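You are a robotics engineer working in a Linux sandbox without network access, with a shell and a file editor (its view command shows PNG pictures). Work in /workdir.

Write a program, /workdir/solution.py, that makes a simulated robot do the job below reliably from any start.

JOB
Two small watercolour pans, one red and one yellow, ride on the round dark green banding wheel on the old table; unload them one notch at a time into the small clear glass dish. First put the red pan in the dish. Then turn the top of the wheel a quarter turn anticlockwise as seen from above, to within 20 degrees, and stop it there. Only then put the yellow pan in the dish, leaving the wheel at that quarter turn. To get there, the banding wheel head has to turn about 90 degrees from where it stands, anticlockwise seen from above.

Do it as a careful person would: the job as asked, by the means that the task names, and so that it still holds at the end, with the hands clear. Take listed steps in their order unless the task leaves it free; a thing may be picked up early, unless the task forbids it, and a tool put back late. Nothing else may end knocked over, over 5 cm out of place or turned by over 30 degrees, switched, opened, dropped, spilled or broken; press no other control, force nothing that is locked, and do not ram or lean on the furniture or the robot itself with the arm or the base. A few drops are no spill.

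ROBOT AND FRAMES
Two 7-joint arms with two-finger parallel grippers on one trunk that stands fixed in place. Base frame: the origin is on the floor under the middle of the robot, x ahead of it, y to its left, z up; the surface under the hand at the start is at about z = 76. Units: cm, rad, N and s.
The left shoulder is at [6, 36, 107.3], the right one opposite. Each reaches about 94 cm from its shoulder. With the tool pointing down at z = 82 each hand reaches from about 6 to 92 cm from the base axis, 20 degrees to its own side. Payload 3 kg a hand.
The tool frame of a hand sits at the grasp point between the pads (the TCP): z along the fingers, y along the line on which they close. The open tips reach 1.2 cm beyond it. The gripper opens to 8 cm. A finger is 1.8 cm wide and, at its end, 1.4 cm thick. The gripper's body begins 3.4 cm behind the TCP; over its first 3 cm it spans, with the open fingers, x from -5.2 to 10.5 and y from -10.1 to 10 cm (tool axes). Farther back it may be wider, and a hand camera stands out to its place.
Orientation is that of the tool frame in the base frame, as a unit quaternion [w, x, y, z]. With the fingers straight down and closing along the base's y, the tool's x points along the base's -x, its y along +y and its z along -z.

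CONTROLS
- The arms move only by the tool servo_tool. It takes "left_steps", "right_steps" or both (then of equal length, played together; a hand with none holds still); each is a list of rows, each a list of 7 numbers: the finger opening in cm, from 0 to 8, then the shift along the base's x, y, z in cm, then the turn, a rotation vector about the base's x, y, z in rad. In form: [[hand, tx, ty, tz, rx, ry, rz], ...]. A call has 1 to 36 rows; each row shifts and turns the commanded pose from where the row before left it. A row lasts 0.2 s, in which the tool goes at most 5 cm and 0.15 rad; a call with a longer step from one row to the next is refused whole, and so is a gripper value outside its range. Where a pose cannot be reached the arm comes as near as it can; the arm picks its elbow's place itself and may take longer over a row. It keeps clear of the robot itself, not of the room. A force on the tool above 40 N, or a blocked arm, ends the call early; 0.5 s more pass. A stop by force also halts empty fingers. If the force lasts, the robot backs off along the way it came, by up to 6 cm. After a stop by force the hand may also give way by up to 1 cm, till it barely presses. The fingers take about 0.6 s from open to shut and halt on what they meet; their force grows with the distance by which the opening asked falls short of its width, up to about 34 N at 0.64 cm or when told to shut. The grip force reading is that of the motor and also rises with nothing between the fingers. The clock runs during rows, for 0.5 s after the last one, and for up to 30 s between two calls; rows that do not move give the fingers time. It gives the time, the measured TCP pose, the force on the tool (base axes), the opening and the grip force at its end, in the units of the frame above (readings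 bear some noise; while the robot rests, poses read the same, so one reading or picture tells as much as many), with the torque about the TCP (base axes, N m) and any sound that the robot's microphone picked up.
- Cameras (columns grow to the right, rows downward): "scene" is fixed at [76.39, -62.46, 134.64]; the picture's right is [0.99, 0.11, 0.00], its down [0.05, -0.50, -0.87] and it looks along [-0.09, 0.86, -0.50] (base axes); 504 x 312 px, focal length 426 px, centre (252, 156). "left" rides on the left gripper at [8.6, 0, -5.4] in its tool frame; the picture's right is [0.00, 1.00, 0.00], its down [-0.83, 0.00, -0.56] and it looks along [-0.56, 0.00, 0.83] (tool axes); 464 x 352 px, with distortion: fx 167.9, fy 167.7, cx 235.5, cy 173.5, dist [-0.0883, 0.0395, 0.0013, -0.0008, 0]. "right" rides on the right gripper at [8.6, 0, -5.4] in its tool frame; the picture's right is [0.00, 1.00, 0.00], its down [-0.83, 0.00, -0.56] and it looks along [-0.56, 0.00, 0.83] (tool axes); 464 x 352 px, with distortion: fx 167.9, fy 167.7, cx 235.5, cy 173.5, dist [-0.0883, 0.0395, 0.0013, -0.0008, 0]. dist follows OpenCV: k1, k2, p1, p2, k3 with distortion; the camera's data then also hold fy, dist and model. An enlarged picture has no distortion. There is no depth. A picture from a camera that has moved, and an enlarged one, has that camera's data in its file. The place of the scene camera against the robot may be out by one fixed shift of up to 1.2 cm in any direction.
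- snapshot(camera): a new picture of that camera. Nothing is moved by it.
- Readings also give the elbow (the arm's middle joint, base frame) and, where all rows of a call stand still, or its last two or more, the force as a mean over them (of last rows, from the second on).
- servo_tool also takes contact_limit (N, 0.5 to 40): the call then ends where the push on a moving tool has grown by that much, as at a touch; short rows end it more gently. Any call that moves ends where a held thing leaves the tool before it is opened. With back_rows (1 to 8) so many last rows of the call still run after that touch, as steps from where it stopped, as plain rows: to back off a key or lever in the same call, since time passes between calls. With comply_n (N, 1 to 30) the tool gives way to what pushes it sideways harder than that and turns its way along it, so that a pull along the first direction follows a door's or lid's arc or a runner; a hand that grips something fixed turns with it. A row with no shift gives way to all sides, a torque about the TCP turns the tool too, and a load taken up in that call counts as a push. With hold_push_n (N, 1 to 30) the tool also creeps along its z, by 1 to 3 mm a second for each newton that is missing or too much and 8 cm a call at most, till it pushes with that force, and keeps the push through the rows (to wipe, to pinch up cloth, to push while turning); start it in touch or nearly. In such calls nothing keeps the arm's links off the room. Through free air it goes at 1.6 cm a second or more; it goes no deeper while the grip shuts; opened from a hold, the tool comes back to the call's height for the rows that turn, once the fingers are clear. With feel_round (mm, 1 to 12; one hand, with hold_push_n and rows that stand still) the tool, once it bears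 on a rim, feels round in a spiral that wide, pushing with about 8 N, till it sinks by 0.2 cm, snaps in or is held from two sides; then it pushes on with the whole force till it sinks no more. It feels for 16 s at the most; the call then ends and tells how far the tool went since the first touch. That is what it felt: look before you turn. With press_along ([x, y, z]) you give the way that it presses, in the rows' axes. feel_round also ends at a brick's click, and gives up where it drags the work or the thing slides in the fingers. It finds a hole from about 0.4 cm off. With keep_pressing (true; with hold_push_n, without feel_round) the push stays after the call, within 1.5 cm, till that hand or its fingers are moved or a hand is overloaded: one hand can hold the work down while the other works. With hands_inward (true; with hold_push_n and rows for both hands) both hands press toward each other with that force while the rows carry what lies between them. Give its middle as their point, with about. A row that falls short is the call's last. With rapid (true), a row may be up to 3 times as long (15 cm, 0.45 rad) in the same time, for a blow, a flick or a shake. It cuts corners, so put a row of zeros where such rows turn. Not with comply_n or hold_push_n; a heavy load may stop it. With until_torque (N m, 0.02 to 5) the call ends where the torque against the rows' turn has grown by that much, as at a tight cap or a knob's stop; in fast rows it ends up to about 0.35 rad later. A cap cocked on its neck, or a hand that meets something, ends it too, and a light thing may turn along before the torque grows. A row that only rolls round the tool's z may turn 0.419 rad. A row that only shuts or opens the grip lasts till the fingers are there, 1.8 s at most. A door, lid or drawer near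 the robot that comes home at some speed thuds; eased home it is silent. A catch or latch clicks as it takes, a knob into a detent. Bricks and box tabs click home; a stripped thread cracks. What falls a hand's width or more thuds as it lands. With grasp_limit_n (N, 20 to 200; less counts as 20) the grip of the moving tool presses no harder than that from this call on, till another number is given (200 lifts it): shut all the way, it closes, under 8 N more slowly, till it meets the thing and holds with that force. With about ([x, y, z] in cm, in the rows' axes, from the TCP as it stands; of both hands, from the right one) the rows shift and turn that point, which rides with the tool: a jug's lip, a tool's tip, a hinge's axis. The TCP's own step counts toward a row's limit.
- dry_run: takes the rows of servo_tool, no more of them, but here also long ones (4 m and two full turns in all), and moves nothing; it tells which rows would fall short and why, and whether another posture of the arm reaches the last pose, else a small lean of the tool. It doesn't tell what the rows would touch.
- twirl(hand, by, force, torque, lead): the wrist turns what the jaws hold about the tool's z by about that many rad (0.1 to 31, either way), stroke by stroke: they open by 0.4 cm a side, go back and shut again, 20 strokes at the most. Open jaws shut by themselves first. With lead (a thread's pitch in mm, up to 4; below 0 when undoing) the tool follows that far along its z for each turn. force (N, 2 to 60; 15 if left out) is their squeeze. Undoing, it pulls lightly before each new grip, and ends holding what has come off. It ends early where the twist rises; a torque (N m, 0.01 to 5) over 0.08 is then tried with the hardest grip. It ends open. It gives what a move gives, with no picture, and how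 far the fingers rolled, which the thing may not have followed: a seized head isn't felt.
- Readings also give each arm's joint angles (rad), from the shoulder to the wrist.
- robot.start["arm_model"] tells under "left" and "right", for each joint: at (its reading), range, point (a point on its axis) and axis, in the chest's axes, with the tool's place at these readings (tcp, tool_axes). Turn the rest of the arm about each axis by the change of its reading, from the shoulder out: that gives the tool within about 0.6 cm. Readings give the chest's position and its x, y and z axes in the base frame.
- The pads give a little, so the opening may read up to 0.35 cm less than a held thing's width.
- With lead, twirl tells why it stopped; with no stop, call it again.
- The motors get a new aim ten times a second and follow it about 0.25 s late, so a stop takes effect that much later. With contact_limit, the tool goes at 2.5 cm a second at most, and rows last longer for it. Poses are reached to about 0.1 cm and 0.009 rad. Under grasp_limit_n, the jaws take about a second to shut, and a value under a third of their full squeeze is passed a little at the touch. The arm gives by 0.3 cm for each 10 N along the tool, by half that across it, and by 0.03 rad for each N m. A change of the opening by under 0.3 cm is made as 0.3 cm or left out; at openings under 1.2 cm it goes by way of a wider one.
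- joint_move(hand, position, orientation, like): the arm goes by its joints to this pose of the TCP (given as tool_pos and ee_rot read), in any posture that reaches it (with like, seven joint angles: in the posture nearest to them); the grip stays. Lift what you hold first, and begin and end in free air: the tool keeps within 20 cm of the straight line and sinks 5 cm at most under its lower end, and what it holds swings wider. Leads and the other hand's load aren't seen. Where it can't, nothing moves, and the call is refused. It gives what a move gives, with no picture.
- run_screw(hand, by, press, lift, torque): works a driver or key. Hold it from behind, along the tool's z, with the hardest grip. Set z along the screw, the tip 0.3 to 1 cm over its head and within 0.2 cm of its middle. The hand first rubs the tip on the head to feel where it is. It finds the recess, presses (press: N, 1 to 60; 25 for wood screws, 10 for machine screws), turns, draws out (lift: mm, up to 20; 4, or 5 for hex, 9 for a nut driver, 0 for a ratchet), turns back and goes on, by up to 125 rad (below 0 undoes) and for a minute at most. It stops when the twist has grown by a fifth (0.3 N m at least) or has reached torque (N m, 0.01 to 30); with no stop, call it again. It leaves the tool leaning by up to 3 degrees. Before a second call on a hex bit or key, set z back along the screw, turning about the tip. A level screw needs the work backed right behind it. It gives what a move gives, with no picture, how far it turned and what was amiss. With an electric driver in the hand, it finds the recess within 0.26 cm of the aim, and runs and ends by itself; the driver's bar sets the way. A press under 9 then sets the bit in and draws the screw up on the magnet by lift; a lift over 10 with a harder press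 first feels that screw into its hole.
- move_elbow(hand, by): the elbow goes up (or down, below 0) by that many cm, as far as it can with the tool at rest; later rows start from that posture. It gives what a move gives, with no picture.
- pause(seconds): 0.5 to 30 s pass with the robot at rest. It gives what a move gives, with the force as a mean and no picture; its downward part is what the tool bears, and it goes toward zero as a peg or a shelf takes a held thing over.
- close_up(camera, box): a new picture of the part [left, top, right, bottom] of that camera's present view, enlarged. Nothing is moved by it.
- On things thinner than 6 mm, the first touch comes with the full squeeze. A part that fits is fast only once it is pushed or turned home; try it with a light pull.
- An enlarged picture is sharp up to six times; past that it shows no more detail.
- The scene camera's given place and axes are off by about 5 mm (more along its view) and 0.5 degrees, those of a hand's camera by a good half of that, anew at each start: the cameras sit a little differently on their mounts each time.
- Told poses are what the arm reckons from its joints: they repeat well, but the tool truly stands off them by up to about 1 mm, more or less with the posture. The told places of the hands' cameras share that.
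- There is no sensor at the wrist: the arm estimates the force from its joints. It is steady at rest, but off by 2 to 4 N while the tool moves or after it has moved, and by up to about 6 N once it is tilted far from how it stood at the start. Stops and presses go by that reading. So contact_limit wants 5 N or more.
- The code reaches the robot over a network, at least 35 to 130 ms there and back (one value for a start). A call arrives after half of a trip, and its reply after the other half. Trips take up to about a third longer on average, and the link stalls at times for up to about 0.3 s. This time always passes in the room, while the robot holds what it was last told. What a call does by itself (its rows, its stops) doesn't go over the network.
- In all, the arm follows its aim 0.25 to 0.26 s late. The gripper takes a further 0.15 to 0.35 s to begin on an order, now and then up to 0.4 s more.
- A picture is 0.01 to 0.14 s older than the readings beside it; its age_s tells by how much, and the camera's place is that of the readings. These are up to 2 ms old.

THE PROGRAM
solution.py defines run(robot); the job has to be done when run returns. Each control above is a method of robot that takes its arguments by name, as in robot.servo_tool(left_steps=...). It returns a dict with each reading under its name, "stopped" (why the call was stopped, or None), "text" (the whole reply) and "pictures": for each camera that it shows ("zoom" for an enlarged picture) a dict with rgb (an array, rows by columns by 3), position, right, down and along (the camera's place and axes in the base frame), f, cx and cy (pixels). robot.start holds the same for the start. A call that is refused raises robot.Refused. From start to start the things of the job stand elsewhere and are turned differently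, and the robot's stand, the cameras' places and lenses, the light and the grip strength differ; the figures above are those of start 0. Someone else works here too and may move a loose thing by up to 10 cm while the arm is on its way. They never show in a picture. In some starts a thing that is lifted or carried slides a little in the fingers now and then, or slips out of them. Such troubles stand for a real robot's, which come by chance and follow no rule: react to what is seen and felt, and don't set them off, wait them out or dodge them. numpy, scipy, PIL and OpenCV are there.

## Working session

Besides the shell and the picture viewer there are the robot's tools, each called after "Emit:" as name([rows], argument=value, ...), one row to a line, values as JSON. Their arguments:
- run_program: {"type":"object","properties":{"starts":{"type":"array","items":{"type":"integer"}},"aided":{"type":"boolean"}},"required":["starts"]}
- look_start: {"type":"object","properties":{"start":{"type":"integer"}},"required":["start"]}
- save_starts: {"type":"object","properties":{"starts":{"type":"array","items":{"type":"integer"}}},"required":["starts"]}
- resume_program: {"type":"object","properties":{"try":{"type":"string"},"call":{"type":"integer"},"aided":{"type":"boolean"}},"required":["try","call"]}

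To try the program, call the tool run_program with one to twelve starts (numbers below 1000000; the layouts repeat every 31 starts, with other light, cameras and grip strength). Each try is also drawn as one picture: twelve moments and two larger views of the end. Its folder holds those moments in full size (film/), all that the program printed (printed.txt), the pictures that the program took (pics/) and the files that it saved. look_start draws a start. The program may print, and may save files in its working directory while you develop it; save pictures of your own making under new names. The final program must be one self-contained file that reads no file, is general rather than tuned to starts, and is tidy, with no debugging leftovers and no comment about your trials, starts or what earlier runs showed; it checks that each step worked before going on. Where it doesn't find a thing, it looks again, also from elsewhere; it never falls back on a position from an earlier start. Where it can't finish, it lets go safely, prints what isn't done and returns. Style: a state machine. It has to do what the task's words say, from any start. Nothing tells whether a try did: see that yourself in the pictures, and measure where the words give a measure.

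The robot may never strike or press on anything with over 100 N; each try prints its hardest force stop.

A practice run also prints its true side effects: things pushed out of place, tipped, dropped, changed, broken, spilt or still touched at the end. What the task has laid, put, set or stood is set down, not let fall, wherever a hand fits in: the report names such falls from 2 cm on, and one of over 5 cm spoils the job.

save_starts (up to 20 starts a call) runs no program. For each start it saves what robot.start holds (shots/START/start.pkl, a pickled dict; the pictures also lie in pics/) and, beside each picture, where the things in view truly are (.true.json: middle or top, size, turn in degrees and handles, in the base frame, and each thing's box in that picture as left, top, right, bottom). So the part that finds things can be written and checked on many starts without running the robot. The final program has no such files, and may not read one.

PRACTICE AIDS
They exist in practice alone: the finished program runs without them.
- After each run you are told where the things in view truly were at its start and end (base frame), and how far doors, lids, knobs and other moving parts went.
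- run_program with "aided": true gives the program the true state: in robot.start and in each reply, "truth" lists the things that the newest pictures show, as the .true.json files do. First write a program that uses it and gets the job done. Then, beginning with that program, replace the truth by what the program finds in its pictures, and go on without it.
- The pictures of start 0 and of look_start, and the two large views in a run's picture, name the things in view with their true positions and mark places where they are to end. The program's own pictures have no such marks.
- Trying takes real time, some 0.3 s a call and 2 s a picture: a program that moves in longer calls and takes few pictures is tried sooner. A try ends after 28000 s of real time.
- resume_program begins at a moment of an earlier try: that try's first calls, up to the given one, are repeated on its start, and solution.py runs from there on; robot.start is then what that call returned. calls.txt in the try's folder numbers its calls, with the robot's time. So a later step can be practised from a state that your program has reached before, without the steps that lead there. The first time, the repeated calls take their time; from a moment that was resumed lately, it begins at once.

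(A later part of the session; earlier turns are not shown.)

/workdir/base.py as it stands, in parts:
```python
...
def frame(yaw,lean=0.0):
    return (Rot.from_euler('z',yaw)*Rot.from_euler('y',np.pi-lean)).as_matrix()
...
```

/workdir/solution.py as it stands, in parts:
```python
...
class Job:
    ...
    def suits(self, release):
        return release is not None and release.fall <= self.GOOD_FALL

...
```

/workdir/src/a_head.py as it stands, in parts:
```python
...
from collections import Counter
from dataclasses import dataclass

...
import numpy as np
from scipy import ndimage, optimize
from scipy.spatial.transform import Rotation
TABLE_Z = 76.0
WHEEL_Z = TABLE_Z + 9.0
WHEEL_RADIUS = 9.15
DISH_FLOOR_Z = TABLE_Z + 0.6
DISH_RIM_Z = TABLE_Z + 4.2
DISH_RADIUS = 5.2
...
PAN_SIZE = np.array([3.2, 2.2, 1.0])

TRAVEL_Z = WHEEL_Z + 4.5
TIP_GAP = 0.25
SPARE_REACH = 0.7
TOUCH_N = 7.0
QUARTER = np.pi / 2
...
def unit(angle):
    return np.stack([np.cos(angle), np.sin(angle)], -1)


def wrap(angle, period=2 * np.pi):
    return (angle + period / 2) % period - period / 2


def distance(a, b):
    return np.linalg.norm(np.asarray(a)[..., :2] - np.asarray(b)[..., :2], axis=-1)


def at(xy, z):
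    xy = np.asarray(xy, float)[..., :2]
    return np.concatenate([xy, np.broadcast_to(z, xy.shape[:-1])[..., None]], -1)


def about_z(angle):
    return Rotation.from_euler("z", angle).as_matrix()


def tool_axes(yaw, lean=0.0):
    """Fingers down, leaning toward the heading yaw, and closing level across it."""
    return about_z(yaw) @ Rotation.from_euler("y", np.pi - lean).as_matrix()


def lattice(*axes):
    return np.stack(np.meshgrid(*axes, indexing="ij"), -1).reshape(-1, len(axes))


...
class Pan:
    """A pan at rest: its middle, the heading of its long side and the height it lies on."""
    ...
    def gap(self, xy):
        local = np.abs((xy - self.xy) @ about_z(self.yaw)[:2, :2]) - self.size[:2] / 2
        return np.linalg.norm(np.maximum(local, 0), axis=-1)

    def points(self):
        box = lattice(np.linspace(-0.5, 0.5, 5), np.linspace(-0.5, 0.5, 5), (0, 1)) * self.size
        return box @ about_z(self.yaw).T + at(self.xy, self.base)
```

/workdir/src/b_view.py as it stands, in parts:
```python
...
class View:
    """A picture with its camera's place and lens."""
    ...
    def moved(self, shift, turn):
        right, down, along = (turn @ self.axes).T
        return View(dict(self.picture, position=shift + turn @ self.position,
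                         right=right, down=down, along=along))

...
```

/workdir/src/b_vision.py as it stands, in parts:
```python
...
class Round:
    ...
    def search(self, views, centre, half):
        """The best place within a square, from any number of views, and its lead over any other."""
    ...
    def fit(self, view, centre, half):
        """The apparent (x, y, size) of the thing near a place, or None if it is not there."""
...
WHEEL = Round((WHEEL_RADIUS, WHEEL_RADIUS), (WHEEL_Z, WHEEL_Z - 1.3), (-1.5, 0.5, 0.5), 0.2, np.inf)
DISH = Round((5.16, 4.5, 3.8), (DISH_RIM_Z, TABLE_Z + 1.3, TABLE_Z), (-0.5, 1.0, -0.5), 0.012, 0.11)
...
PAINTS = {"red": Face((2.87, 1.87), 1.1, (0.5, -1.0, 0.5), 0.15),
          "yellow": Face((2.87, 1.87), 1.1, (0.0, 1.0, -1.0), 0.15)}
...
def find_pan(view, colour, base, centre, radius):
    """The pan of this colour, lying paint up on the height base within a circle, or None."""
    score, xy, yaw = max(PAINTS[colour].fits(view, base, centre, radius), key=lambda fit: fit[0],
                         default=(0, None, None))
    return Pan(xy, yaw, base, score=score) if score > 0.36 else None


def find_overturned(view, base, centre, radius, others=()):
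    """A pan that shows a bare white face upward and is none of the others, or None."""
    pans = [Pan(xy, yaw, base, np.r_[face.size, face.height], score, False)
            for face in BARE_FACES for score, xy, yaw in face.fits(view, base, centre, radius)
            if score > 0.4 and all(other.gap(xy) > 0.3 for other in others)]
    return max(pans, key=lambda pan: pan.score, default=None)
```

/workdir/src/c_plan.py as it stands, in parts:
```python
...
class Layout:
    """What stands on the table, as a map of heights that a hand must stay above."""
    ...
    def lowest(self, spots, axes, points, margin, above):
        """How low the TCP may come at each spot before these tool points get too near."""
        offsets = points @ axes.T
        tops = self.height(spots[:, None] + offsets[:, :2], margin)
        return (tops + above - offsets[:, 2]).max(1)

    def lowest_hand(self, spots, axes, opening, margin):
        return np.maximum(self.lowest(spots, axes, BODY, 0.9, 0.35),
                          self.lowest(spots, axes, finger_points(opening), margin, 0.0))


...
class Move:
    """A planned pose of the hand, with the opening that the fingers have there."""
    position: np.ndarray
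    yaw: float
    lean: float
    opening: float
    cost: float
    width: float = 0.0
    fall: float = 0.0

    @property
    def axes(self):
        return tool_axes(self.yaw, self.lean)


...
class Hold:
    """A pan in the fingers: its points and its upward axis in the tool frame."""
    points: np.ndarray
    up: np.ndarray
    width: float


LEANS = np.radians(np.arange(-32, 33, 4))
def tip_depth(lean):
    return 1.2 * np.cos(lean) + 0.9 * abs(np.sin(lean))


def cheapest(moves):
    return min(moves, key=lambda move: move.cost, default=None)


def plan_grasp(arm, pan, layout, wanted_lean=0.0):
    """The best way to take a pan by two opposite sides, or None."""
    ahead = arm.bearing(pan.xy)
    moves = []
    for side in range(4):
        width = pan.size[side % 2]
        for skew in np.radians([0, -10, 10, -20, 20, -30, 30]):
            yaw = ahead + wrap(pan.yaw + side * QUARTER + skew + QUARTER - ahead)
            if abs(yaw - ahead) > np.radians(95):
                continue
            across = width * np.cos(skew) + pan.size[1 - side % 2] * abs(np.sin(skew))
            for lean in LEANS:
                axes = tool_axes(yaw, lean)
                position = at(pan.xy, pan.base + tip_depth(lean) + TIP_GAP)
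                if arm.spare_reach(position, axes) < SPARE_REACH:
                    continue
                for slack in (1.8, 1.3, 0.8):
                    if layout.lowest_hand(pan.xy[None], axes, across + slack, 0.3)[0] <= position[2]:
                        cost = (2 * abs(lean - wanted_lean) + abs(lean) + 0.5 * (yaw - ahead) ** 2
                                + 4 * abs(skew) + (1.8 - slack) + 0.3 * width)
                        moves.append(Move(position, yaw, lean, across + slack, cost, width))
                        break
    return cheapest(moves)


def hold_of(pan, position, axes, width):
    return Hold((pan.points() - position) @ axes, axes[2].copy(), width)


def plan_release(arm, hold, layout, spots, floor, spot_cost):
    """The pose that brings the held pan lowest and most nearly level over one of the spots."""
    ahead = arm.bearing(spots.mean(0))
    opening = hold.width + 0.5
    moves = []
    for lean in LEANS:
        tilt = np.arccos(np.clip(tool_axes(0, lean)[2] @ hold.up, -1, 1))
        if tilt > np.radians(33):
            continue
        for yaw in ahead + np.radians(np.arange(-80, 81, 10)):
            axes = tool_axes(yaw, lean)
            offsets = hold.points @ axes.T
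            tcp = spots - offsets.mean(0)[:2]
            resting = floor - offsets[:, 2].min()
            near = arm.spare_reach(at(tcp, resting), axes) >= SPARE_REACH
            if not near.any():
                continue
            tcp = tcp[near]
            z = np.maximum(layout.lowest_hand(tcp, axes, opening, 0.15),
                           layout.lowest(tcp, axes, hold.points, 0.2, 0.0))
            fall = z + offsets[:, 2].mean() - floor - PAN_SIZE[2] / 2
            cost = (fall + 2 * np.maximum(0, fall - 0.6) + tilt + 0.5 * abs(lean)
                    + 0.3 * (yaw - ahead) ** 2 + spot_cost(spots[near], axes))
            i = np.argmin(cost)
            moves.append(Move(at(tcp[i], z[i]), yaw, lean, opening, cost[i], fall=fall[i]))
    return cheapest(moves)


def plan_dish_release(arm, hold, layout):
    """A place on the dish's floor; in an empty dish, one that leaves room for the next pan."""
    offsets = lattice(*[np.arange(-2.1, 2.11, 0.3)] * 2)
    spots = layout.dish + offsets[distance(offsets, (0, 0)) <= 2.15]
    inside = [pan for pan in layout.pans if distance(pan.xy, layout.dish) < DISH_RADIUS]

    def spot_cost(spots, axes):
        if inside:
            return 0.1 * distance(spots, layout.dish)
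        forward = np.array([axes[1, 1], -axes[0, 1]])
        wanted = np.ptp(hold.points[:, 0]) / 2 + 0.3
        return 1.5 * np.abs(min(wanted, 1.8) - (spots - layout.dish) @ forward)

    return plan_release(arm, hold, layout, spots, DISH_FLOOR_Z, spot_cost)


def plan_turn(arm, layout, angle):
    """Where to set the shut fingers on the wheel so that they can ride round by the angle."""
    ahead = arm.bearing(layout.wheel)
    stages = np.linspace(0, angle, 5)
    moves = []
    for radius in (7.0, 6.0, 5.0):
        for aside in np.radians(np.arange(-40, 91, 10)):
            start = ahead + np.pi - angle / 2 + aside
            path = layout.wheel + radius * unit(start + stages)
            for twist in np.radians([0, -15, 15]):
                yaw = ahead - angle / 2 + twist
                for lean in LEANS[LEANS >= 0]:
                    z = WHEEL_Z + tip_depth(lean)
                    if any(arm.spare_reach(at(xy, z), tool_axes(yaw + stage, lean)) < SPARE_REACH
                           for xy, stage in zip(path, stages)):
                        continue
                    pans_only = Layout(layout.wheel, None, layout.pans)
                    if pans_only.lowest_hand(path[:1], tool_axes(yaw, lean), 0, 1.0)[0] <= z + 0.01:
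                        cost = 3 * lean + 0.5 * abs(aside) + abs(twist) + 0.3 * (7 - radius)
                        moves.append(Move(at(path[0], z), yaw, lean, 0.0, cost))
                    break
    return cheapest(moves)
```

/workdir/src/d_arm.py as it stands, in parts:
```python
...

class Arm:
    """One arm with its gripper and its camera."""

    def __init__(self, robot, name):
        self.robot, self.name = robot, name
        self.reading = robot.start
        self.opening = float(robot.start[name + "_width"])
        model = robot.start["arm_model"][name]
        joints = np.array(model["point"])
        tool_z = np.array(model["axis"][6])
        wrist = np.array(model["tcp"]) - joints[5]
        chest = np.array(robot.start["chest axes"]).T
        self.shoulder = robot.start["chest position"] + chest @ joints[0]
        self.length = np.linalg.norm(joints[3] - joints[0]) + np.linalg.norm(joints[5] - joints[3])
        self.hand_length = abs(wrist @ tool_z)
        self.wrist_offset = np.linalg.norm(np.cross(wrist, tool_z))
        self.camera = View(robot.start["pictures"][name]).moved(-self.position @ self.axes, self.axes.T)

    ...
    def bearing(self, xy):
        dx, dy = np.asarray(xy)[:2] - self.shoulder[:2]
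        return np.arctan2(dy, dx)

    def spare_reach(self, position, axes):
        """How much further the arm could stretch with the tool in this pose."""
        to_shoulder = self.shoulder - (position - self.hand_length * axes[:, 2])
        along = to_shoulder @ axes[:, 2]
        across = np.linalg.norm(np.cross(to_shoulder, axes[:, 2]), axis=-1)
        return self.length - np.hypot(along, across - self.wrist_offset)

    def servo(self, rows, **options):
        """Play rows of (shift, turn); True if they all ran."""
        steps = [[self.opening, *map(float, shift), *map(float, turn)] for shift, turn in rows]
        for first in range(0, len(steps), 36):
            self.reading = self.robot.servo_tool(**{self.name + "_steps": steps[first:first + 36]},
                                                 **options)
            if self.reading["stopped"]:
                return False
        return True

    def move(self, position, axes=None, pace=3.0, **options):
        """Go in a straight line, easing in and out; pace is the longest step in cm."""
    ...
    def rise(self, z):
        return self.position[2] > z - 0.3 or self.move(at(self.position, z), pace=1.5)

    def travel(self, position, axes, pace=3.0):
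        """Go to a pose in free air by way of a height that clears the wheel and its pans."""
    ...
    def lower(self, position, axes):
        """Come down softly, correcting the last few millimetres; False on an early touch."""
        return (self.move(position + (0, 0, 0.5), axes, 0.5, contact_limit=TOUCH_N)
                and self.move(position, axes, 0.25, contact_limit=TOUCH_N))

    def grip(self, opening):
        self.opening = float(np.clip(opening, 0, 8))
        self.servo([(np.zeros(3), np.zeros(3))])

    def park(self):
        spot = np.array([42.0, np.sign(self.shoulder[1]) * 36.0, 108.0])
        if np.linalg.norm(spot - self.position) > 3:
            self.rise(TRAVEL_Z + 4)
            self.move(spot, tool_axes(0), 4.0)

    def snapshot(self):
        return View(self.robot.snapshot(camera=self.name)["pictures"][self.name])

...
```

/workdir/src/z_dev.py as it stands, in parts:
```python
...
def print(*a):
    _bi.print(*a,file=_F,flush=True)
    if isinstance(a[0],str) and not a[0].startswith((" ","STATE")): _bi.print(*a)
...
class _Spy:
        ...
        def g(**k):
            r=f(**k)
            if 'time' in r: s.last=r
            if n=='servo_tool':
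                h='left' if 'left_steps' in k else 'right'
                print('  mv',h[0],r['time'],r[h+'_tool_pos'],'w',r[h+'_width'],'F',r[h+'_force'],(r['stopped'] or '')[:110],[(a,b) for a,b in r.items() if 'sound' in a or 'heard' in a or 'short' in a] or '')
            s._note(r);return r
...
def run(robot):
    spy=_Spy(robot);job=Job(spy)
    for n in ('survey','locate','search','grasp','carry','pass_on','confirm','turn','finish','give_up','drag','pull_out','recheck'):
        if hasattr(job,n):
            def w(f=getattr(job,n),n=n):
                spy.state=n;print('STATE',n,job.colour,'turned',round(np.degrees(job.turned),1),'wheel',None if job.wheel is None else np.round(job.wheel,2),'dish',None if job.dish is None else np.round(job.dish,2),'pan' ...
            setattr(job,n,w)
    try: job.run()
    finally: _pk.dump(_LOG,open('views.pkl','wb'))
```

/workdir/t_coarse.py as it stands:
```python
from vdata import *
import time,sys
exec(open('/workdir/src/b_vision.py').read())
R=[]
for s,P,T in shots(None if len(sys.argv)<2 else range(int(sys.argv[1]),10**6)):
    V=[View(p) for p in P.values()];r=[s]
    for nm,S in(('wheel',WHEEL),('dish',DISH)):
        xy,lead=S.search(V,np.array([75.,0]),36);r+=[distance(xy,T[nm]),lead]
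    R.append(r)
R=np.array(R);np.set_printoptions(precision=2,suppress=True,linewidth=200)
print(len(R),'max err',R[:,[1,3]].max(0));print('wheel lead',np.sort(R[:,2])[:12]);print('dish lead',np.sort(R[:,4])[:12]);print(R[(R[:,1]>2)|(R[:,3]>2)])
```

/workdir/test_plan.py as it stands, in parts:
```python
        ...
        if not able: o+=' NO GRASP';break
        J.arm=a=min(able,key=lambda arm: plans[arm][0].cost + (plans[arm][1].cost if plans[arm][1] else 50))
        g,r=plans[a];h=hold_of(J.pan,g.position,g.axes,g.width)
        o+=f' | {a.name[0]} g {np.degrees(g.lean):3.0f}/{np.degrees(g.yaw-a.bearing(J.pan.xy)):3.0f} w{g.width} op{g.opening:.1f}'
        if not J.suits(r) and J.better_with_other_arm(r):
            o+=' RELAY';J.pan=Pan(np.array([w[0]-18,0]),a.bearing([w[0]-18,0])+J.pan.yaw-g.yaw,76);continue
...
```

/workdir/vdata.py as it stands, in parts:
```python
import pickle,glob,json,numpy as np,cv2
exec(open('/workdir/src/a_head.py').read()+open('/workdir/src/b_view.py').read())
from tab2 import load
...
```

```bash
cd /workdir && python3 t_coarse.py 100 && python3 - <<'E'
s=open('src/c_plan.py').read()
s=s.replace('''    opening: float
    cost: float
    width: float = 0.0
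    fall: float = 0.0
''','''    opening: float
    cost: float
    fall: float = 0.0       # of a release: how far the pan has still to drop
    width: float = 0.0      # of a grasp: the pan's width between the two sides
    across: float = 0.0     # of a grasp: the same along the line on which the fingers close
    skew: float = 0.0       # of a grasp: the angle between the two
''')
s=s.replace('''                                + 4 * abs(skew) + (1.8 - slack) + 0.3 * width)
                        moves.append(Move(position, yaw, lean, across + slack, cost, width))''','''                                + 2 * width * abs(skew) + (1.8 - slack) + 0.3 * abs(width - 2.2))
                        moves.append(Move(position, yaw, lean, across + slack, cost, 0.0, width, across, skew))''')
s=s.replace('''def hold_of(pan, position, axes, width):
    return Hold((pan.points() - position) @ axes, axes[2].copy(), width)
''','''def hold_of(pan, grasp, width):
    """The hold that a grasp gives; a pan taken askew comes square as far as the width tells."""
    squared = width < (grasp.width + grasp.across) / 2
    held = replace(pan, yaw=pan.yaw + grasp.skew * squared)
    return Hold((held.points() - grasp.position) @ grasp.axes, grasp.axes[2], width, pan.size[2])
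''')
s=s.replace('''    """A pan in the fingers: its points and its upward axis in the tool frame."""
    points: np.ndarray
    up: np.ndarray
    width: float
''','''    """A pan in the fingers: its points and its upward axis in the tool frame, and its size."""
    points: np.ndarray
    up: np.ndarray
    width: float
    height: float
''')
s=s.replace('''            z = np.maximum(layout.lowest_hand(tcp, axes, opening, 0.15),
                           layout.lowest(tcp, axes, hold.points, 0.2, 0.0))
            fall = z + offsets[:, 2].mean() - floor - PAN_SIZE[2] / 2
            cost = (fall + 2 * np.maximum(0, fall - 0.6) + tilt + 0.5 * abs(lean)
                    + 0.3 * (yaw - ahead) ** 2 + spot_cost(spots[near], axes))
            i = np.argmin(cost)
            moves.append(Move(at(tcp[i], z[i]), yaw, lean, opening, cost[i], fall=fall[i]))''','''            z = np.maximum(layout.lowest_hand(tcp, axes, opening, 0.15),
                           layout.lowest(tcp, axes, hold.points, 0.2, 0.0))
            fall = z + offsets[:, 2].mean() - floor - hold.height / 2
            cost = (fall + 2 * np.maximum(0, fall - 0.7) + tilt + 0.5 * abs(lean)
                    + 0.3 * (yaw - ahead) ** 2 + spot_cost(spots[near], axes))
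            for pan in layout.pans:
                room = pan.gap(tcp[:, None] + offsets[:, :2]).min(1)
                cost += np.interp(room, (0.1, 0.2, 0.5), (1.5, 0.4, 0.0))
            i = np.argmin(cost)
            moves.append(Move(at(tcp[i], z[i]), yaw, lean, opening, cost[i], fall[i]))''')
s=s.replace("return 1.5 * np.abs(min(wanted, 1.8)","return 2.0 * np.abs(min(wanted, 1.8)")
s=s.replace("np.arange(-2.1, 2.11, 0.3)] * 2)","np.arange(-2.25, 2.26, 0.25)] * 2)").replace("<= 2.15]","<= 2.3]")
s=s[:s.index('def plan_turn')]+'''def plan_turn(arm, layout, angle):
    """Where to set the shut fingers on the wheel so that they can ride round by the angle."""
    ahead = arm.bearing(layout.wheel)
    stages = np.linspace(0, angle, 5)
    moves = []
    for radius, aside, twist in lattice((7.0, 6.0, 5.0), np.radians(np.arange(-90, 91, 10)),
                                        np.radians([0, -15, 15])):
        path = layout.wheel + radius * unit(ahead + np.pi - angle / 2 + aside + stages)
        yaw = ahead - angle / 2 + twist
        room = min((pan.gap(path[0]) for pan in layout.pans), default=9.0)
        for lean in LEANS[LEANS >= 0]:
            z = WHEEL_Z + tip_depth(lean)
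            if all(arm.spare_reach(at(xy, z), tool_axes(yaw + stage, lean)) >= SPARE_REACH
                   for xy, stage in zip(path, stages)):
                if layout.lowest_hand(path[:1], tool_axes(yaw, lean), 0, 1.0)[0] <= z + 0.01:
                    cost = (3 * lean + 0.5 * abs(aside) + abs(twist) + 0.3 * (7 - radius)
                            + 0.3 * max(0, 4 - room))
                    moves.append(Move(at(path[0], z), yaw, lean, 0.0, cost))
                break
    return cheapest(moves)
'''
open('src/c_plan.py','w').write(s)

s=open('src/a_head.py').read()
s=s.replace("from dataclasses import dataclass","from dataclasses import dataclass, replace").replace("from scipy import ndimage, optimize","from scipy import ndimage")
open('src/a_head.py','w').write(s)

s=open('src/d_arm.py').read()
s=s.replace('''self.opening = float(robot.start[name + "_width"])''','''self.opening = 8.0
        self.mount_error = np.zeros(3)      # of the camera's place, in the tool frame''')
s=s.replace('''        steps = [[self.opening, *map(float, shift), *map(float, turn)] for shift, turn in rows]''','''        opening = float(np.clip(self.opening, 0, 8))
        steps = [[opening, *map(float, shift), *map(float, turn)] for shift, turn in rows]''')
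s=s.replace('''        self.opening = float(np.clip(opening, 0, 8))
        self.servo([(np.zeros(3), np.zeros(3))])''','''        self.opening = opening
        self.servo([STILL])''')
s=s.replace('''class Arm:''','''STILL = (np.zeros(3), np.zeros(3))


class Arm:''')
s=s[:s.index('    def snapshot(self)')]+'''    def corrected(self, view):
        return view.moved(self.axes @ self.mount_error, np.eye(3))

    def snapshot(self):
        return self.corrected(View(self.robot.snapshot(camera=self.name)["pictures"][self.name]))

    def close_up(self, point, radius):
        """An enlarged view of the hand camera round a point."""
        camera = self.corrected(self.camera.moved(self.position, self.axes))
        return self.corrected(close_up(self.robot, self.name, camera, point, radius))

    def look_down(self, point, radius, height=14.0, aside=0.0):
        """Bring the camera above a point, as steeply as the reach allows, and look at it."""
        yaw = self.bearing(point) + aside
        z = max(point[2] + height, TRAVEL_Z)
        for back, lean in lattice(np.arange(0.45 * (z - point[2]) - 2, 30, 2), LEANS[8:12]):
            position, axes = at(point[:2] - back * unit(yaw), z), tool_axes(yaw, lean)
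            if self.spare_reach(position, axes) >= SPARE_REACH + 0.5:
                break
        self.travel(position, axes)
        return self.close_up(point, radius)

    def calibrate(self, thing, xy):
        """Look at a round thing from three sides, and find both its place and the camera's.

        A camera that is off on its mount shows the thing shifted, in a way that turns with the
        hand, and at a wrong size. Returns the thing's place, or None if the looks do not agree.
        """
        z = thing.heights[0]
        self.mount_error = np.zeros(3)
        terms, sums = [], []
        for aside in (0.6, -0.6, 0.0):
            view = self.look_down(at(xy, z), thing.radii[0] + 4, aside=aside)
            seen = thing.fit(view, xy, 3.0)
            if seen is None:
                return None
            terms.append(np.c_[self.axes, -np.eye(3, 2)])
            sums.append((view.position - at(seen, z)) / seen[2] - view.position + (0, 0, z))
        terms, sums = np.vstack(terms), np.concatenate(sums)
        solution = np.linalg.lstsq(terms, sums, rcond=None)[0]
        print("  CAL", self.name, np.round(solution, 2), "res", np.abs(terms @ solution - sums).max().round(2))
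        if np.abs(terms @ solution - sums).max() > 0.4 or np.abs(solution[:3]).max() > 2.0:
            return None
        self.mount_error = solution[:3]
        return solution[3:]
'''
open('src/d_arm.py','w').write(s)
E
cat > src/e_job.py <<'E'


# ---------------------------------------------------------------- the job

class Job:
    """A state machine: each state is a method that returns the name of the next one."""

    MOST_VISITS = 14
    GOOD_FALL = 1.4
    LOOKOUTS = ((52.0, 22.0, 0.0), (50.0, 26.0, 0.5), (56.0, 16.0, -0.2), (45.0, 18.0, 0.25))

    def __init__(self, robot):
        self.robot = robot
        self.left, self.right = Arm(robot, "left"), Arm(robot, "right")
        self.arm = self.left
        self.visits = Counter()
        self.wheel = self.dish = None
        self.colour = "red"         # the pan that is being moved
        self.pan = None             # where it lies
        self.last_seen = None       # where to look for it first
        self.hold = None            # how it sits in the fingers
        self.riders = {}            # the pans on the wheel
        self.delivered = {}         # the pans in the dish
        self.marker = None          # the yellow pan, by which the wheel's turn is measured
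        self.turned = 0.0
        self.doubted = None         # a place that a look from close by failed to confirm
        self.trouble = ""

    def run(self):
        state = "survey"
        while state != "done":
            self.visits[state, self.colour] += 1
            if self.visits[state, self.colour] > self.MOST_VISITS:
                state = self.fail(f"too many attempts to {state}")
            try:
                state = getattr(self, state)()
            except self.robot.Refused as refusal:
                state = "report" if state == "give_up" else self.fail(f"a call was refused ({refusal})")

    # ---- helpers

    def fail(self, trouble):
        self.trouble = trouble
        return "give_up"

    def other_arm(self):
        return self.right if self.arm is self.left else self.left

    def use(self, arm):
        self.arm = arm
        self.other_arm().park()

    def layout(self):
        pans = [pan for group in (self.riders, self.delivered)
                for colour, pan in group.items() if colour != self.colour]
        return Layout(self.wheel, self.dish, tuple(pans))

    def holding(self):
        return self.arm.width > 0.6

    def lost(self):
        """The pan has left the fingers: it is to be looked for below the hand."""
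        print(f"The {self.colour} pan slipped out of the fingers.")
        self.hold, self.last_seen = None, self.arm.position[:2]
        self.arm.rise(TRAVEL_Z)
        self.arm.opening = 7.0
        return "locate"

    def doubts(self, xy):
        """Whether to look again from above; no if that has shown the thing at this very place."""
        again = self.doubted is None or distance(self.doubted, xy) > 0.4
        self.doubted = xy
        return again

    def inspect_wheel(self, driven=0.0):
        """Find the pans on the wheel and bring the count of its turn up to date."""
        self.use(self.left)
        self.arm.opening = 7.0
        view = self.arm.look_down(at(self.wheel, WHEEL_Z), WHEEL_RADIUS + 3)
        seen = WHEEL.fit(view, self.wheel, 3.0)
        if seen is not None and distance(seen, self.wheel) > 0.3:
            self.wheel = seen[:2]
        found = {colour: find_pan(view, colour, WHEEL_Z, self.wheel, WHEEL_RADIUS) for colour in PAINTS}
        self.riders = {colour: pan for colour, pan in found.items() if pan is not None}
        self.turned += self.measure_turn(found["yellow"], driven)
        self.marker = found["yellow"]
        return view

    def measure_turn(self, marker, driven):
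        """The marker's turn if it has ridden rigidly on the wheel, else about the turn driven."""
        if marker is None or self.marker is None:
            return driven
        surplus = wrap(marker.yaw - self.marker.yaw - driven, np.pi)
        expected = self.wheel + about_z(driven + surplus)[:2, :2] @ (self.marker.xy - self.wheel)
        if distance(expected, marker.xy) < 0.6:
            return driven + surplus
        return driven + surplus / 2 if driven and abs(surplus) < np.radians(25) else driven

    def inspect_dish(self, view):
        """Update the dish's place and the pans in it from a view; False if it is not there."""
        seen = DISH.fit(view, self.dish, 3.0)
        if seen is None:
            return False
        shift, self.dish = seen[:2] - self.dish, seen[:2]
        self.delivered = {colour: replace(pan, xy=pan.xy + shift) for colour, pan in self.delivered.items()}
        for colour in PAINTS:
            pan = find_pan(view, colour, DISH_FLOOR_Z, self.dish, DISH_RADIUS - 1)
            if pan is not None:
                self.delivered[colour] = pan
        return True

    def seek_dish(self):
        """Look over the table for a dish that is no longer where it was."""
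        for aside in (0.0, 0.5, -0.5):
            view = self.arm.look_down(at(self.dish, DISH_RIM_Z), 18.0, 17.0, aside)
            seen = DISH.fit(view, self.dish, 13.0)
            if seen is not None:
                shift, self.dish = seen[:2] - self.dish, seen[:2]
                self.delivered = {colour: replace(pan, xy=pan.xy + shift)
                                  for colour, pan in self.delivered.items()}
                return True
        return False

    def spot(self, view, base, centre, radius):
        """The pan that is being moved, whichever way up, on one level of a view."""
        pan = find_pan(view, self.colour, base, centre, radius)
        return pan or find_overturned(view, base, centre, radius, self.layout().pans)

    def plan_transfer(self, arm):
        """The grasp and the release for one arm, the grasp leaning as the release will."""
        layout = self.layout()
        grasp = release = None
        for _ in range(2):
            grasp = plan_grasp(arm, self.pan, layout, release.lean if release else 0.0)
            if grasp is None:
                return None, None
            release = plan_dish_release(arm, hold_of(self.pan, grasp, grasp.width), layout)
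            if release is None or abs(release.lean - grasp.lean) < 0.1:
                break
        return grasp, release

    def better_with_other_arm(self, release):
        if release is not None and release.fall <= self.GOOD_FALL:
            return False
        sample = Pan(np.zeros(2), 0.0, 0.0)
        grasp = Move(at(sample.xy, tip_depth(0.2) + TIP_GAP), 0.0, 0.2, 0.0, 0.0)
        rival = plan_dish_release(self.other_arm(), hold_of(sample, grasp, PAN_SIZE[1]), self.layout())
        return rival is not None and (release is None or rival.fall < release.fall - 0.5)

    def let_go(self):
        self.arm.grip(self.arm.width + 0.6)
        self.hold, self.last_seen = None, self.arm.position[:2]
        self.arm.move(self.arm.position + (0, 0, 3.0), pace=0.75)
        self.arm.rise(TRAVEL_Z)

    def lay_on_table(self):
        """Set the held pan down on a clear part of the table that both arms reach."""
        arm = self.arm
        spots = self.wheel + lattice(np.arange(-22, -9, 1.0), np.arange(-20, 1, 1.0))
        spots = spots[(distance(spots, self.wheel) > WHEEL_RADIUS + 9)
                      & (distance(spots, self.dish) > DISH_RADIUS + 7)]
        middle = np.array([self.wheel[0] - 18, 0.0])
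        release = plan_release(arm, self.hold, self.layout(), spots, TABLE_Z,
                               lambda spots, axes: 0.1 * distance(spots, middle))
        if release is None:
            return False
        arm.travel(release.position + (0, 0, 3.0), release.axes, 2.0)
        if self.holding():
            arm.lower(release.position, release.axes)
        if not self.holding() or arm.position[2] > release.position[2] + 1.0:
            return False
        self.let_go()
        return True

    # ---- states

    def survey(self):
        """Find the wheel and the dish roughly; on a later visit, from other places."""
        attempt = self.visits["survey", self.colour] - 1
        if attempt > len(self.LOOKOUTS):
            return self.fail("the wheel or the dish was not found")
        pictures = self.robot.start["pictures"]
        if attempt:
            x, y, yaw = self.LOOKOUTS[attempt - 1]
            for arm, side in ((self.left, 1), (self.right, -1)):
                arm.park()
            for arm, side in ((self.left, 1), (self.right, -1)):
                arm.move((x, side * y, 108.0), tool_axes(-side * yaw, 0.2))
            pictures = {name: self.robot.snapshot(camera=name)["pictures"][name] for name in pictures}
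        views = [View(picture) for picture in pictures.values()]
        self.wheel, wheel_lead = WHEEL.search(views, *WORKSPACE)
        self.dish, dish_lead = DISH.search(views, *WORKSPACE)
        return "calibrate" if min(wheel_lead, dish_lead) > 0.25 else "survey"

    def calibrate(self):
        """Look closely at the dish with the right hand and at the wheel with the left."""
        self.use(self.right)
        dish = self.right.calibrate(DISH, self.dish)
        if dish is None:
            return "survey"
        self.use(self.left)
        wheel = self.left.calibrate(WHEEL, self.wheel)
        if wheel is None:
            return "survey"
        self.dish, self.wheel, self.last_seen = dish, wheel, wheel
        return "locate"

    def locate(self):
        """Find the pan that is to be moved, on the wheel or wherever else it has got to."""
        self.delivered.pop(self.colour, None)
        if distance(self.last_seen, self.wheel) < WHEEL_RADIUS + 3:
            view = self.inspect_wheel()
            self.pan = self.riders.get(self.colour) or self.spot(view, WHEEL_Z, self.wheel, WHEEL_RADIUS)
            if self.pan is not None:
                return "grasp"
        for aside in (0.0, 0.6, -0.6):
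            view = self.arm.look_down(at(self.last_seen, TABLE_Z), 13.0, 18.0, aside)
            self.pan = self.spot(view, TABLE_Z, self.last_seen, 14.0)
            if self.pan is not None:
                return "confirm" if distance(self.pan.xy, self.dish) < DISH_RADIUS - 1 else "grasp"
        return self.fail(f"the {self.colour} pan was not found")

    def grasp(self):
        """Take the pan, after a last look from just above it."""
        pan = self.pan
        plans = [(arm, *self.plan_transfer(arm)) for arm in (self.left, self.right)]
        plans = [(grasp.cost + (min(release.cost, 8) if release else 8), arm, grasp)
                 for arm, grasp, release in plans if grasp is not None]
        if not plans:
            return self.fail(f"the {self.colour} pan is out of reach")
        _, arm, grasp = min(plans, key=lambda plan: plan[0])
        self.use(arm)
        self.last_seen = pan.xy
        arm.opening = grasp.opening
        arm.travel(grasp.position + (0, 0, 3.5), grasp.axes)
        seen = self.spot(arm.close_up(at(pan.xy, pan.base), 5.0), pan.base, pan.xy, 2.0)
        if (seen is None or distance(seen.xy, pan.xy) > 0.7) and self.doubts(pan.xy):
            return "locate"
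        if not arm.lower(grasp.position, grasp.axes) and arm.position[2] > grasp.position[2] + 0.25:
            arm.rise(TRAVEL_Z)
            return "locate"
        arm.grip(0.0)
        if not grasp.width - 0.5 < arm.width < grasp.across + 0.4:
            arm.grip(grasp.opening)
            arm.rise(TRAVEL_Z)
            return "locate"
        self.hold = hold_of(pan, grasp, arm.width + 0.1)
        self.riders.pop(self.colour, None)
        self.marker = self.riders.get("yellow")
        arm.move(arm.position + (0, 0, 1.5), pace=0.5)
        if self.holding():
            arm.rise(TRAVEL_Z)
        return "carry" if self.holding() else self.lost()

    def carry(self):
        """Bring the pan over the dish, and see where the dish stands now."""
        arm = self.arm
        release = plan_dish_release(arm, self.hold, self.layout())
        if self.better_with_other_arm(release):
            return "pass_on"
        if release is None:
            return self.fail("the dish is out of reach")
        arm.travel(at(release.position, TRAVEL_Z), release.axes, 2.0)
        if not self.holding():
            return self.lost()
        expected = self.dish
        found = self.inspect_dish(arm.close_up(at(self.dish, DISH_RIM_Z - 1), DISH_RADIUS + 4))
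        if not found and not self.seek_dish():
            return self.fail("the dish was not found") if self.holding() else self.lost()
        if not self.holding():
            return self.lost()
        return "place" if distance(expected, self.dish) < 1.5 else "carry"

    def place(self):
        """Come down to the rim, see that the dish is still there, and set the pan down in it."""
        arm = self.arm
        release = plan_dish_release(arm, self.hold, self.layout())
        if release is None:
            return "carry"
        arm.move(at(release.position, TRAVEL_Z), release.axes, 1.5)
        if self.holding():
            arm.move(at(release.position, max(DISH_RIM_Z + 3, release.position[2] + 2)), release.axes, 1.0)
        if not self.holding():
            return self.lost()
        seen = DISH.fit(arm.close_up(at(self.dish, DISH_RIM_Z - 1), DISH_RADIUS + 3), self.dish, 2.0)
        print("  LOW", seen, DISH.last)
        if (seen is None or distance(seen, self.dish) > 1.0) and self.doubts(self.dish):
            arm.rise(TRAVEL_Z)
            return "carry" if self.holding() else self.lost()
        arm.lower(release.position, release.axes)
        if not self.holding():
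            return self.lost()
        if arm.position[2] > release.position[2] + 0.9:
            arm.rise(TRAVEL_Z)
            return "carry" if self.holding() else self.lost()
        self.let_go()
        return "confirm"

    def pass_on(self):
        """Leave the pan on the table for the other arm, which reaches the dish better."""
        if self.lay_on_table():
            return "locate"
        return self.fail("there is no room to pass the pan on") if self.holding() else self.lost()

    def confirm(self):
        """See that the pan lies in the dish."""
        self.arm.opening = 7.0
        view = self.arm.look_down(at(self.dish, DISH_RIM_Z - 1), DISH_RADIUS + 4, 12.0)
        if not self.inspect_dish(view):
            return "confirm" if self.seek_dish() else self.fail("the dish was not found")
        pan = self.spot(view, DISH_FLOOR_Z, self.dish, DISH_RADIUS - 1)
        if pan is None:
            return "locate"
        self.delivered[self.colour] = pan
        if self.colour == "yellow":
            return "finish"
        self.inspect_wheel()
        return "turn"

    def turn(self):
        """Press the shut fingers on the wheel and ride round with it, till the quarter is made."""
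        missing = QUARTER - self.turned
        if abs(missing) < np.radians(6):
            self.colour, self.pan = "yellow", self.riders.get("yellow")
            self.last_seen = self.wheel
            return "grasp" if self.pan is not None else "locate"
        arm = self.arm
        for share in (1.0, 0.5, 0.25):
            angle = share * float(np.clip(missing, -1.1 * QUARTER, 1.1 * QUARTER))
            press = plan_turn(arm, self.layout(), angle)
            if press is not None:
                break
        else:
            return self.fail("there is no free place on the wheel to turn it by")
        arm.opening = 0.0
        arm.travel(press.position + (0, 0, 2.5), press.axes)
        view = arm.close_up(at(press.position, WHEEL_Z), 6.0)
        near = find_pan(view, "yellow", WHEEL_Z, press.position[:2], 5.0)
        in_the_way = near is not None and (self.marker is None or distance(near.xy, self.marker.xy) > 1.5)
        driven = 0.0
        if not in_the_way:
            arm.move(press.position - (0, 0, 0.8), press.axes, 0.3, contact_limit=TOUCH_N)
            if abs(arm.position[2] - press.position[2]) < 0.35:
                driven = self.ride(angle)
            arm.move(arm.position + (0, 0, 3.5), pace=0.7)
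        self.inspect_wheel(driven)
        return "turn"

    def ride(self, angle):
        """Carry the wheel round under the fingertips; returns the angle that the hand went."""
        arm, before = self.arm, self.arm.axes
        push = dict(hold_push_n=8.0, press_along=[0, 0, -1])
        arm.servo([STILL] * 4, **push)
        stages = np.linspace(0, angle, max(3, int(abs(angle) / 0.075)))
        spoke = at(arm.position[:2] - self.wheel, 0.0)
        path = np.array([about_z(stage) @ spoke for stage in stages])
        arm.servo([(step, (0, 0, stages[1])) for step in np.diff(path, axis=0)] + [STILL] * 2, **push)
        return Rotation.from_matrix(arm.axes @ before.T).as_rotvec()[2]

    def finish(self):
        self.arm.park()
        print(f"Both pans are in the dish; the wheel is turned by {np.degrees(self.turned):.0f} degrees.")
        return "done"

    def give_up(self):
        """Set down what is held and take the hands away."""
        if self.hold is not None and self.holding() and not self.lay_on_table():
            self.arm.move(at(self.arm.position, TABLE_Z + 1), pace=0.5, contact_limit=TOUCH_N)
            self.let_go()
        self.arm.park()
        return "report"

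    def report(self):
        steps = {"put the red pan in the dish": "red" in self.delivered,
                 "turn the wheel a quarter turn": abs(self.turned - QUARTER) < np.radians(20),
                 "put the yellow pan in the dish": "yellow" in self.delivered}
        print(f"Stopped because {self.trouble}. Not done: "
              + "; ".join(step for step, done in steps.items() if not done) + ".")
        return "done"


def run(robot):
    Job(robot).run()
E
python3 - <<'E'
s=open('/workdir/src/a_head.py').read()
s=s.replace("TRAVEL_Z = WHEEL_Z + 4.5\n","WORKSPACE = (np.array([75.0, 0.0]), 36.0)       # middle and half side of the square searched\nTRAVEL_Z = WHEEL_Z + 4.5\n")
open('/workdir/src/a_head.py','w').write(s)
s=open('/workdir/src/z_dev.py').read()
s=s.replace("'carry','pass_on'","'calibrate','place','fetch','carry','pass_on'")
open('/workdir/src/z_dev.py','w').write(s)
s=open('/workdir/test_plan.py').read()
s=s.replace("h=hold_of(J.pan,g.position,g.axes,g.width)","h=hold_of(J.pan,g,g.width)").replace("not J.suits(r) and ","").replace("(plans[arm][1].cost if plans[arm][1] else 50)","(min(plans[arm][1].cost,8) if plans[arm][1] else 8)")
open('/workdir/test_plan.py','w').write(s)
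E
./mk.sh dev; python3 test_plan.py 0 1 3 7 11 22 23 24
```

```text
20 max err [1.17 1.1 ]
wheel lead [0.4  0.51 0.54 0.61 0.62 0.62 0.65 0.73 0.75 0.76 0.78 0.8 ]
dish lead [0.39 0.63 0.64 0.66 0.68 0.68 0.76 0.84 0.86 0.86 0.98 1.02]
[]
 0 | l g  32/  3 w3.2 op5.0 RELAY | r g  24/ 31 w2.2 op4.0 r  28/ 10 fall 0.1 off 1.5 | l g  32/ 11 w2.2 op4.0 RELAY | r g  16/ 31 w3.2 op5.0 r  16/ 10 fall 1.1 off 1.5 gap 0.2 5s
 1 | r g  24/ 30 w2.2 op4.0 r  32/ 10 fall 0.4 off 1.7 | l g  16/ 36 w3.2 op5.0 r  16/  0 fall 1.0 off 0.0 gap 0.0 7s
 3 | l g   0/ 87 w2.2 op4.0 r   0/ -0 fall 0.5 off 1.8 | l g   0/ 43 w2.2 op4.0 r   0/ -0 fall 0.5 off 1.8 gap 0.4 16s
 7 | l g   0/-11 w3.2 op5.0 r   0/ 40 fall 0.6 off 1.2 | l g   0/ -3 w3.2 op5.0 r   0/ 40 fall 0.6 off 1.2 gap 0.3 12s
11 | l g   0/-30 w3.2 op5.0 r   0/ 20 fall 0.6 off 1.3 | l g   0/ 36 w2.2 op4.0 r   0/ 20 fall 0.5 off 1.8 gap 0.3 11s
22 | l g   0/ 26 w3.2 op5.0 r   0/ -0 fall 0.5 off 1.2 | l g   0/-25 w3.2 op5.0 r   0/ -0 fall 0.5 off 1.2 gap 0.3 8s
23 | l g   0/-28 w2.2 op4.0 r   4/  0 fall 0.4 off 1.8 | l g   0/ 27 w2.2 op4.0 r   0/  0 fall 0.5 off 1.8 gap 0.4 7s
24 | l g  12/  4 w3.2 op5.0 r  16/-10 fall 0.2 off 1.1 | l g   4/ -9 w3.2 op5.0 r   4/-10 fall 0.8 off 1.4 gap 0.3 4s
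```

Emit:
run_program(starts=[2,5,6,9,10,11], aided=true)

```text
start 2: the program ran to its end; ended at 119 s after 67 calls; force stops 0; side effects: none; picture: runs/010_start2/film.png
truly, at the start (base frame, cm): watercolour pan middle [84.9, 8.9, 85.5], turned -115.0 degrees; small glass dish middle [68.8, -16.4, 78.1], turned 78.0 degrees; banding wheel head middle [87.0, 8.0, 84.3], turned to 0.0 degrees (shut 0.0, open 360.0); watercolour pan middle [91.6, 7.7, 85.5], turned -172.0 degrees; terracotta vase middle [84.8, 48.0, 95.3], turned 180.0 degrees; dried flower bunch middle [99.1, -30.1, 99.9], turned 180.0 degrees; tall beaded vase middle [91.3, 34.0, 97.5], turned 180.0 degrees; grey urn middle [98.1, -30.0, 89.7], turned 180.0 degrees; slim vase middle [79.4, 56.5, 88.2], turned 180.0 degrees
truly, at the end (base frame, cm): watercolour pan middle [69.8, -17.1, 77.1], turned -130.0 degrees; small glass dish middle [68.6, -16.2, 78.1], turned 77.0 degrees; banding wheel head middle [87.0, 8.0, 84.3], turned to 89.6 degrees (shut 0.0, open 360.0); watercolour pan middle [67.3, -15.1, 77.1], turned -130.0 degrees
truly, parts that move: banding wheel head turns from 0 (shut) to 360 (open) degrees: 0 at the start, -0.3 to 90 on the way, 89.6 at the end
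Both pans are in the dish; the wheel is turned by 90 degrees.

start 5: the program ran to its end; ended at 135 s after 67 calls; force stops 0; side effects: none; picture: runs/010_start5/film.png
truly, at the start (base frame, cm): watercolour pan middle [81.3, 4.5, 85.5], turned -104.0 degrees; small glass dish middle [65.7, -12.3, 78.1], turned -146.0 degrees; banding wheel head middle [87.0, 8.0, 84.3], turned to 0.0 degrees (shut 0.0, open 360.0); watercolour pan middle [84.7, 13.4, 85.5], turned 91.0 degrees; terracotta vase middle [84.8, 48.0, 95.3], turned 180.0 degrees; tall beaded vase middle [91.3, 34.0, 97.5], turned 180.0 degrees; slim vase middle [79.4, 56.5, 88.2], turned 180.0 degrees
truly, at the end (base frame, cm): watercolour pan middle [67.0, -13.3, 77.1], turned -128.0 degrees; small glass dish middle [65.7, -12.3, 78.1], turned -146.0 degrees; banding wheel head middle [87.0, 8.0, 84.3], turned to 87.7 degrees (shut 0.0, open 360.0); watercolour pan middle [64.8, -11.6, 77.1], turned 141.0 degrees
truly, parts that move: banding wheel head turns from 0 (shut) to 360 (open) degrees: 0 at the start, -0.3 to 89.4 on the way, 87.7 at the end; far table drawer slides from 0 (shut) to 312 (open) mm: 0 at the start, 0 to 0 on the way, 0 at the end; near table drawer slides from 0 (shut) to 312 (open) mm: 0 at the start, 0 to 0 on the way, 0 at the end
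Both pans are in the dish; the wheel is turned by 88 degrees.

start 6: the program ran to its end; ended at 126 s after 68 calls; force stops 0; side effects: none; picture: runs/010_start6/film.png
truly, at the start (base frame, cm): watercolour pan middle [80.4, 6.5, 85.5], turned 90.0 degrees; small glass dish middle [73.9, -16.8, 78.1], turned 107.0 degrees; banding wheel head middle [87.0, 8.0, 84.3], turned to 0.0 degrees (shut 0.0, open 360.0); watercolour pan middle [88.2, 5.0, 85.5], turned 44.0 degrees; dried flower bunch middle [99.1, -30.1, 99.9], turned 180.0 degrees; terracotta vase middle [84.8, 48.0, 95.3], turned -180.0 degrees; tall beaded vase middle [91.3, 34.0, 97.5], turned -180.0 degrees; grey urn middle [98.1, -30.0, 89.7], turned -180.0 degrees; slim vase middle [79.4, 56.5, 88.2], turned -180.0 degrees
truly, at the end (base frame, cm): watercolour pan middle [75.3, -17.2, 77.1], turned 72.0 degrees; small glass dish middle [73.9, -16.8, 78.1], turned 107.0 degrees; banding wheel head middle [87.0, 8.0, 84.3], turned to 89.5 degrees (shut 0.0, open 360.0); watercolour pan middle [72.4, -16.2, 77.1], turned 159.0 degrees
truly, parts that move: banding wheel head turns from 0 (shut) to 360 (open) degrees: 0 at the start, -0.1 to 89.8 on the way, 89.5 at the end
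Both pans are in the dish; the wheel is turned by 89 degrees.

start 9: the program ran to its end; ended at 147 s after 72 calls; force stops 0; side effects: none; picture: runs/010_start9/film.png
truly, at the start (base frame, cm): watercolour pan middle [79.4, 17.2, 85.5], turned -5.0 degrees; small glass dish middle [64.9, 3.4, 78.1], turned 101.0 degrees; banding wheel head middle [82.0, 18.0, 84.3], turned to 0.0 degrees (shut 0.0, open 360.0); watercolour pan middle [84.6, 25.0, 85.5], turned 62.0 degrees; tall beaded vase middle [86.3, 44.0, 97.5], turned -180.0 degrees; terracotta vase middle [79.8, 58.0, 95.3], turned -180.0 degrees; dried flower bunch middle [94.1, -20.1, 99.9], turned 180.0 degrees; slim vase middle [74.4, 66.5, 88.2], turned -180.0 degrees
truly, at the end (base frame, cm): watercolour pan middle [66.0, 3.5, 77.1], turned 2.0 degrees; small glass dish middle [64.9, 3.4, 78.1], turned 101.0 degrees; banding wheel head middle [82.0, 18.0, 84.3], turned to 91.2 degrees (shut 0.0, open 360.0); watercolour pan middle [63.6, 3.4, 77.1], turned -179.0 degrees; paper strip middle [31.0, -64.8, 80.0], its own corners [[43.9, -60.3, 80.1], [17.9, -60.8, 80.1], [18.1, -69.3, 80.1], [44.1, -68.8, 80.0]], 100% lying open
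truly, parts that move: banding wheel head turns from 0 (shut) to 360 (open) degrees: 0 at the start, 0 to 92.1 on the way, 91.2 at the end; near table drawer slides from 0 (shut) to 312 (open) mm: 0 at the start, 0 to 0 on the way, 0 at the end
Both pans are in the dish; the wheel is turned by 92 degrees.

start 10: the program ran to its end; ended at 127 s after 67 calls; force stops 0; side effects: none; picture: runs/010_start10/film.png
truly, at the start (base frame, cm): watercolour pan middle [79.4, 8.9, 85.5], turned 12.0 degrees; small glass dish middle [70.2, -15.5, 78.1], turned -134.0 degrees; banding wheel head middle [82.0, 13.0, 84.3], turned to 0.0 degrees (shut 0.0, open 360.0); watercolour pan middle [85.5, 8.1, 85.5], turned -1.0 degrees; dried flower bunch middle [94.1, -25.1, 99.9], turned 180.0 degrees; tall beaded vase middle [86.3, 39.0, 97.5], turned -180.0 degrees; terracotta vase middle [79.8, 53.0, 95.3], turned -180.0 degrees; grey urn middle [93.1, -25.0, 89.7], turned -180.0 degrees; slim vase middle [74.4, 61.5, 88.2], turned -180.0 degrees; wide saucer middle [94.6, -25.0, 77.4], turned -180.0 degrees
truly, at the end (base frame, cm): watercolour pan middle [70.7, -16.3, 77.1], turned -58.0 degrees; small glass dish middle [70.2, -15.5, 78.1], turned -134.0 degrees; banding wheel head middle [82.0, 13.0, 84.3], turned to 89.0 degrees (shut 0.0, open 360.0); watercolour pan middle [69.3, -14.0, 77.1], turned 32.0 degrees; terracotta vase middle [79.8, 53.0, 95.3], turned -180.0 degrees
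truly, parts that move: banding wheel head turns from 0 (shut) to 360 (open) degrees: 0 at the start, -0.7 to 89.7 on the way, 89 at the end
Both pans are in the dish; the wheel is turned by 89 degrees.

start 11: the program ran to its end; ended at 153 s after 76 calls; force stops 0; side effects: none; picture: runs/010_start11/film.png
truly, at the start (base frame, cm): watercolour pan middle [76.5, 10.6, 85.5], turned 130.0 degrees; small glass dish middle [65.4, 0.1, 78.1], turned 11.0 degrees; banding wheel head middle [82.0, 13.0, 84.3], turned to 0.0 degrees (shut 0.0, open 360.0); watercolour pan middle [88.1, 15.1, 85.5], turned -157.0 degrees; dried flower bunch middle [94.1, -25.1, 99.9], turned 180.0 degrees; grey urn middle [93.1, -25.0, 89.7], turned -180.0 degrees; terracotta vase middle [79.8, 53.0, 95.3], turned -180.0 degrees; tall beaded vase middle [86.3, 39.0, 97.5], turned -180.0 degrees; wide saucer middle [94.6, -25.0, 77.4], turned -180.0 degrees; slim vase middle [74.4, 61.5, 88.2], turned -180.0 degrees; banding wheel middle [82.0, 13.0, 79.1], turned -180.0 degrees; modelling tool middle [100.0, -7.4, 76.4], turned -176.0 degrees
truly, at the end (base frame, cm): watercolour pan middle [66.0, -0.2, 77.1], turned 169.0 degrees; small glass dish middle [65.4, 0.1, 78.1], turned 11.0 degrees; banding wheel head middle [82.0, 13.0, 84.3], turned to 88.5 degrees (shut 0.0, open 360.0); watercolour pan middle [63.9, 0.5, 77.7], turned -103.0 degrees; terracotta vase middle [79.8, 53.0, 95.3], turned -180.0 degrees
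truly, parts that move: banding wheel head turns from 0 (shut) to 360 (open) degrees: 0 at the start, -0.3 to 89.1 on the way, 88.5 at the end
Both pans are in the dish; the wheel is turned by 89 degrees.
```

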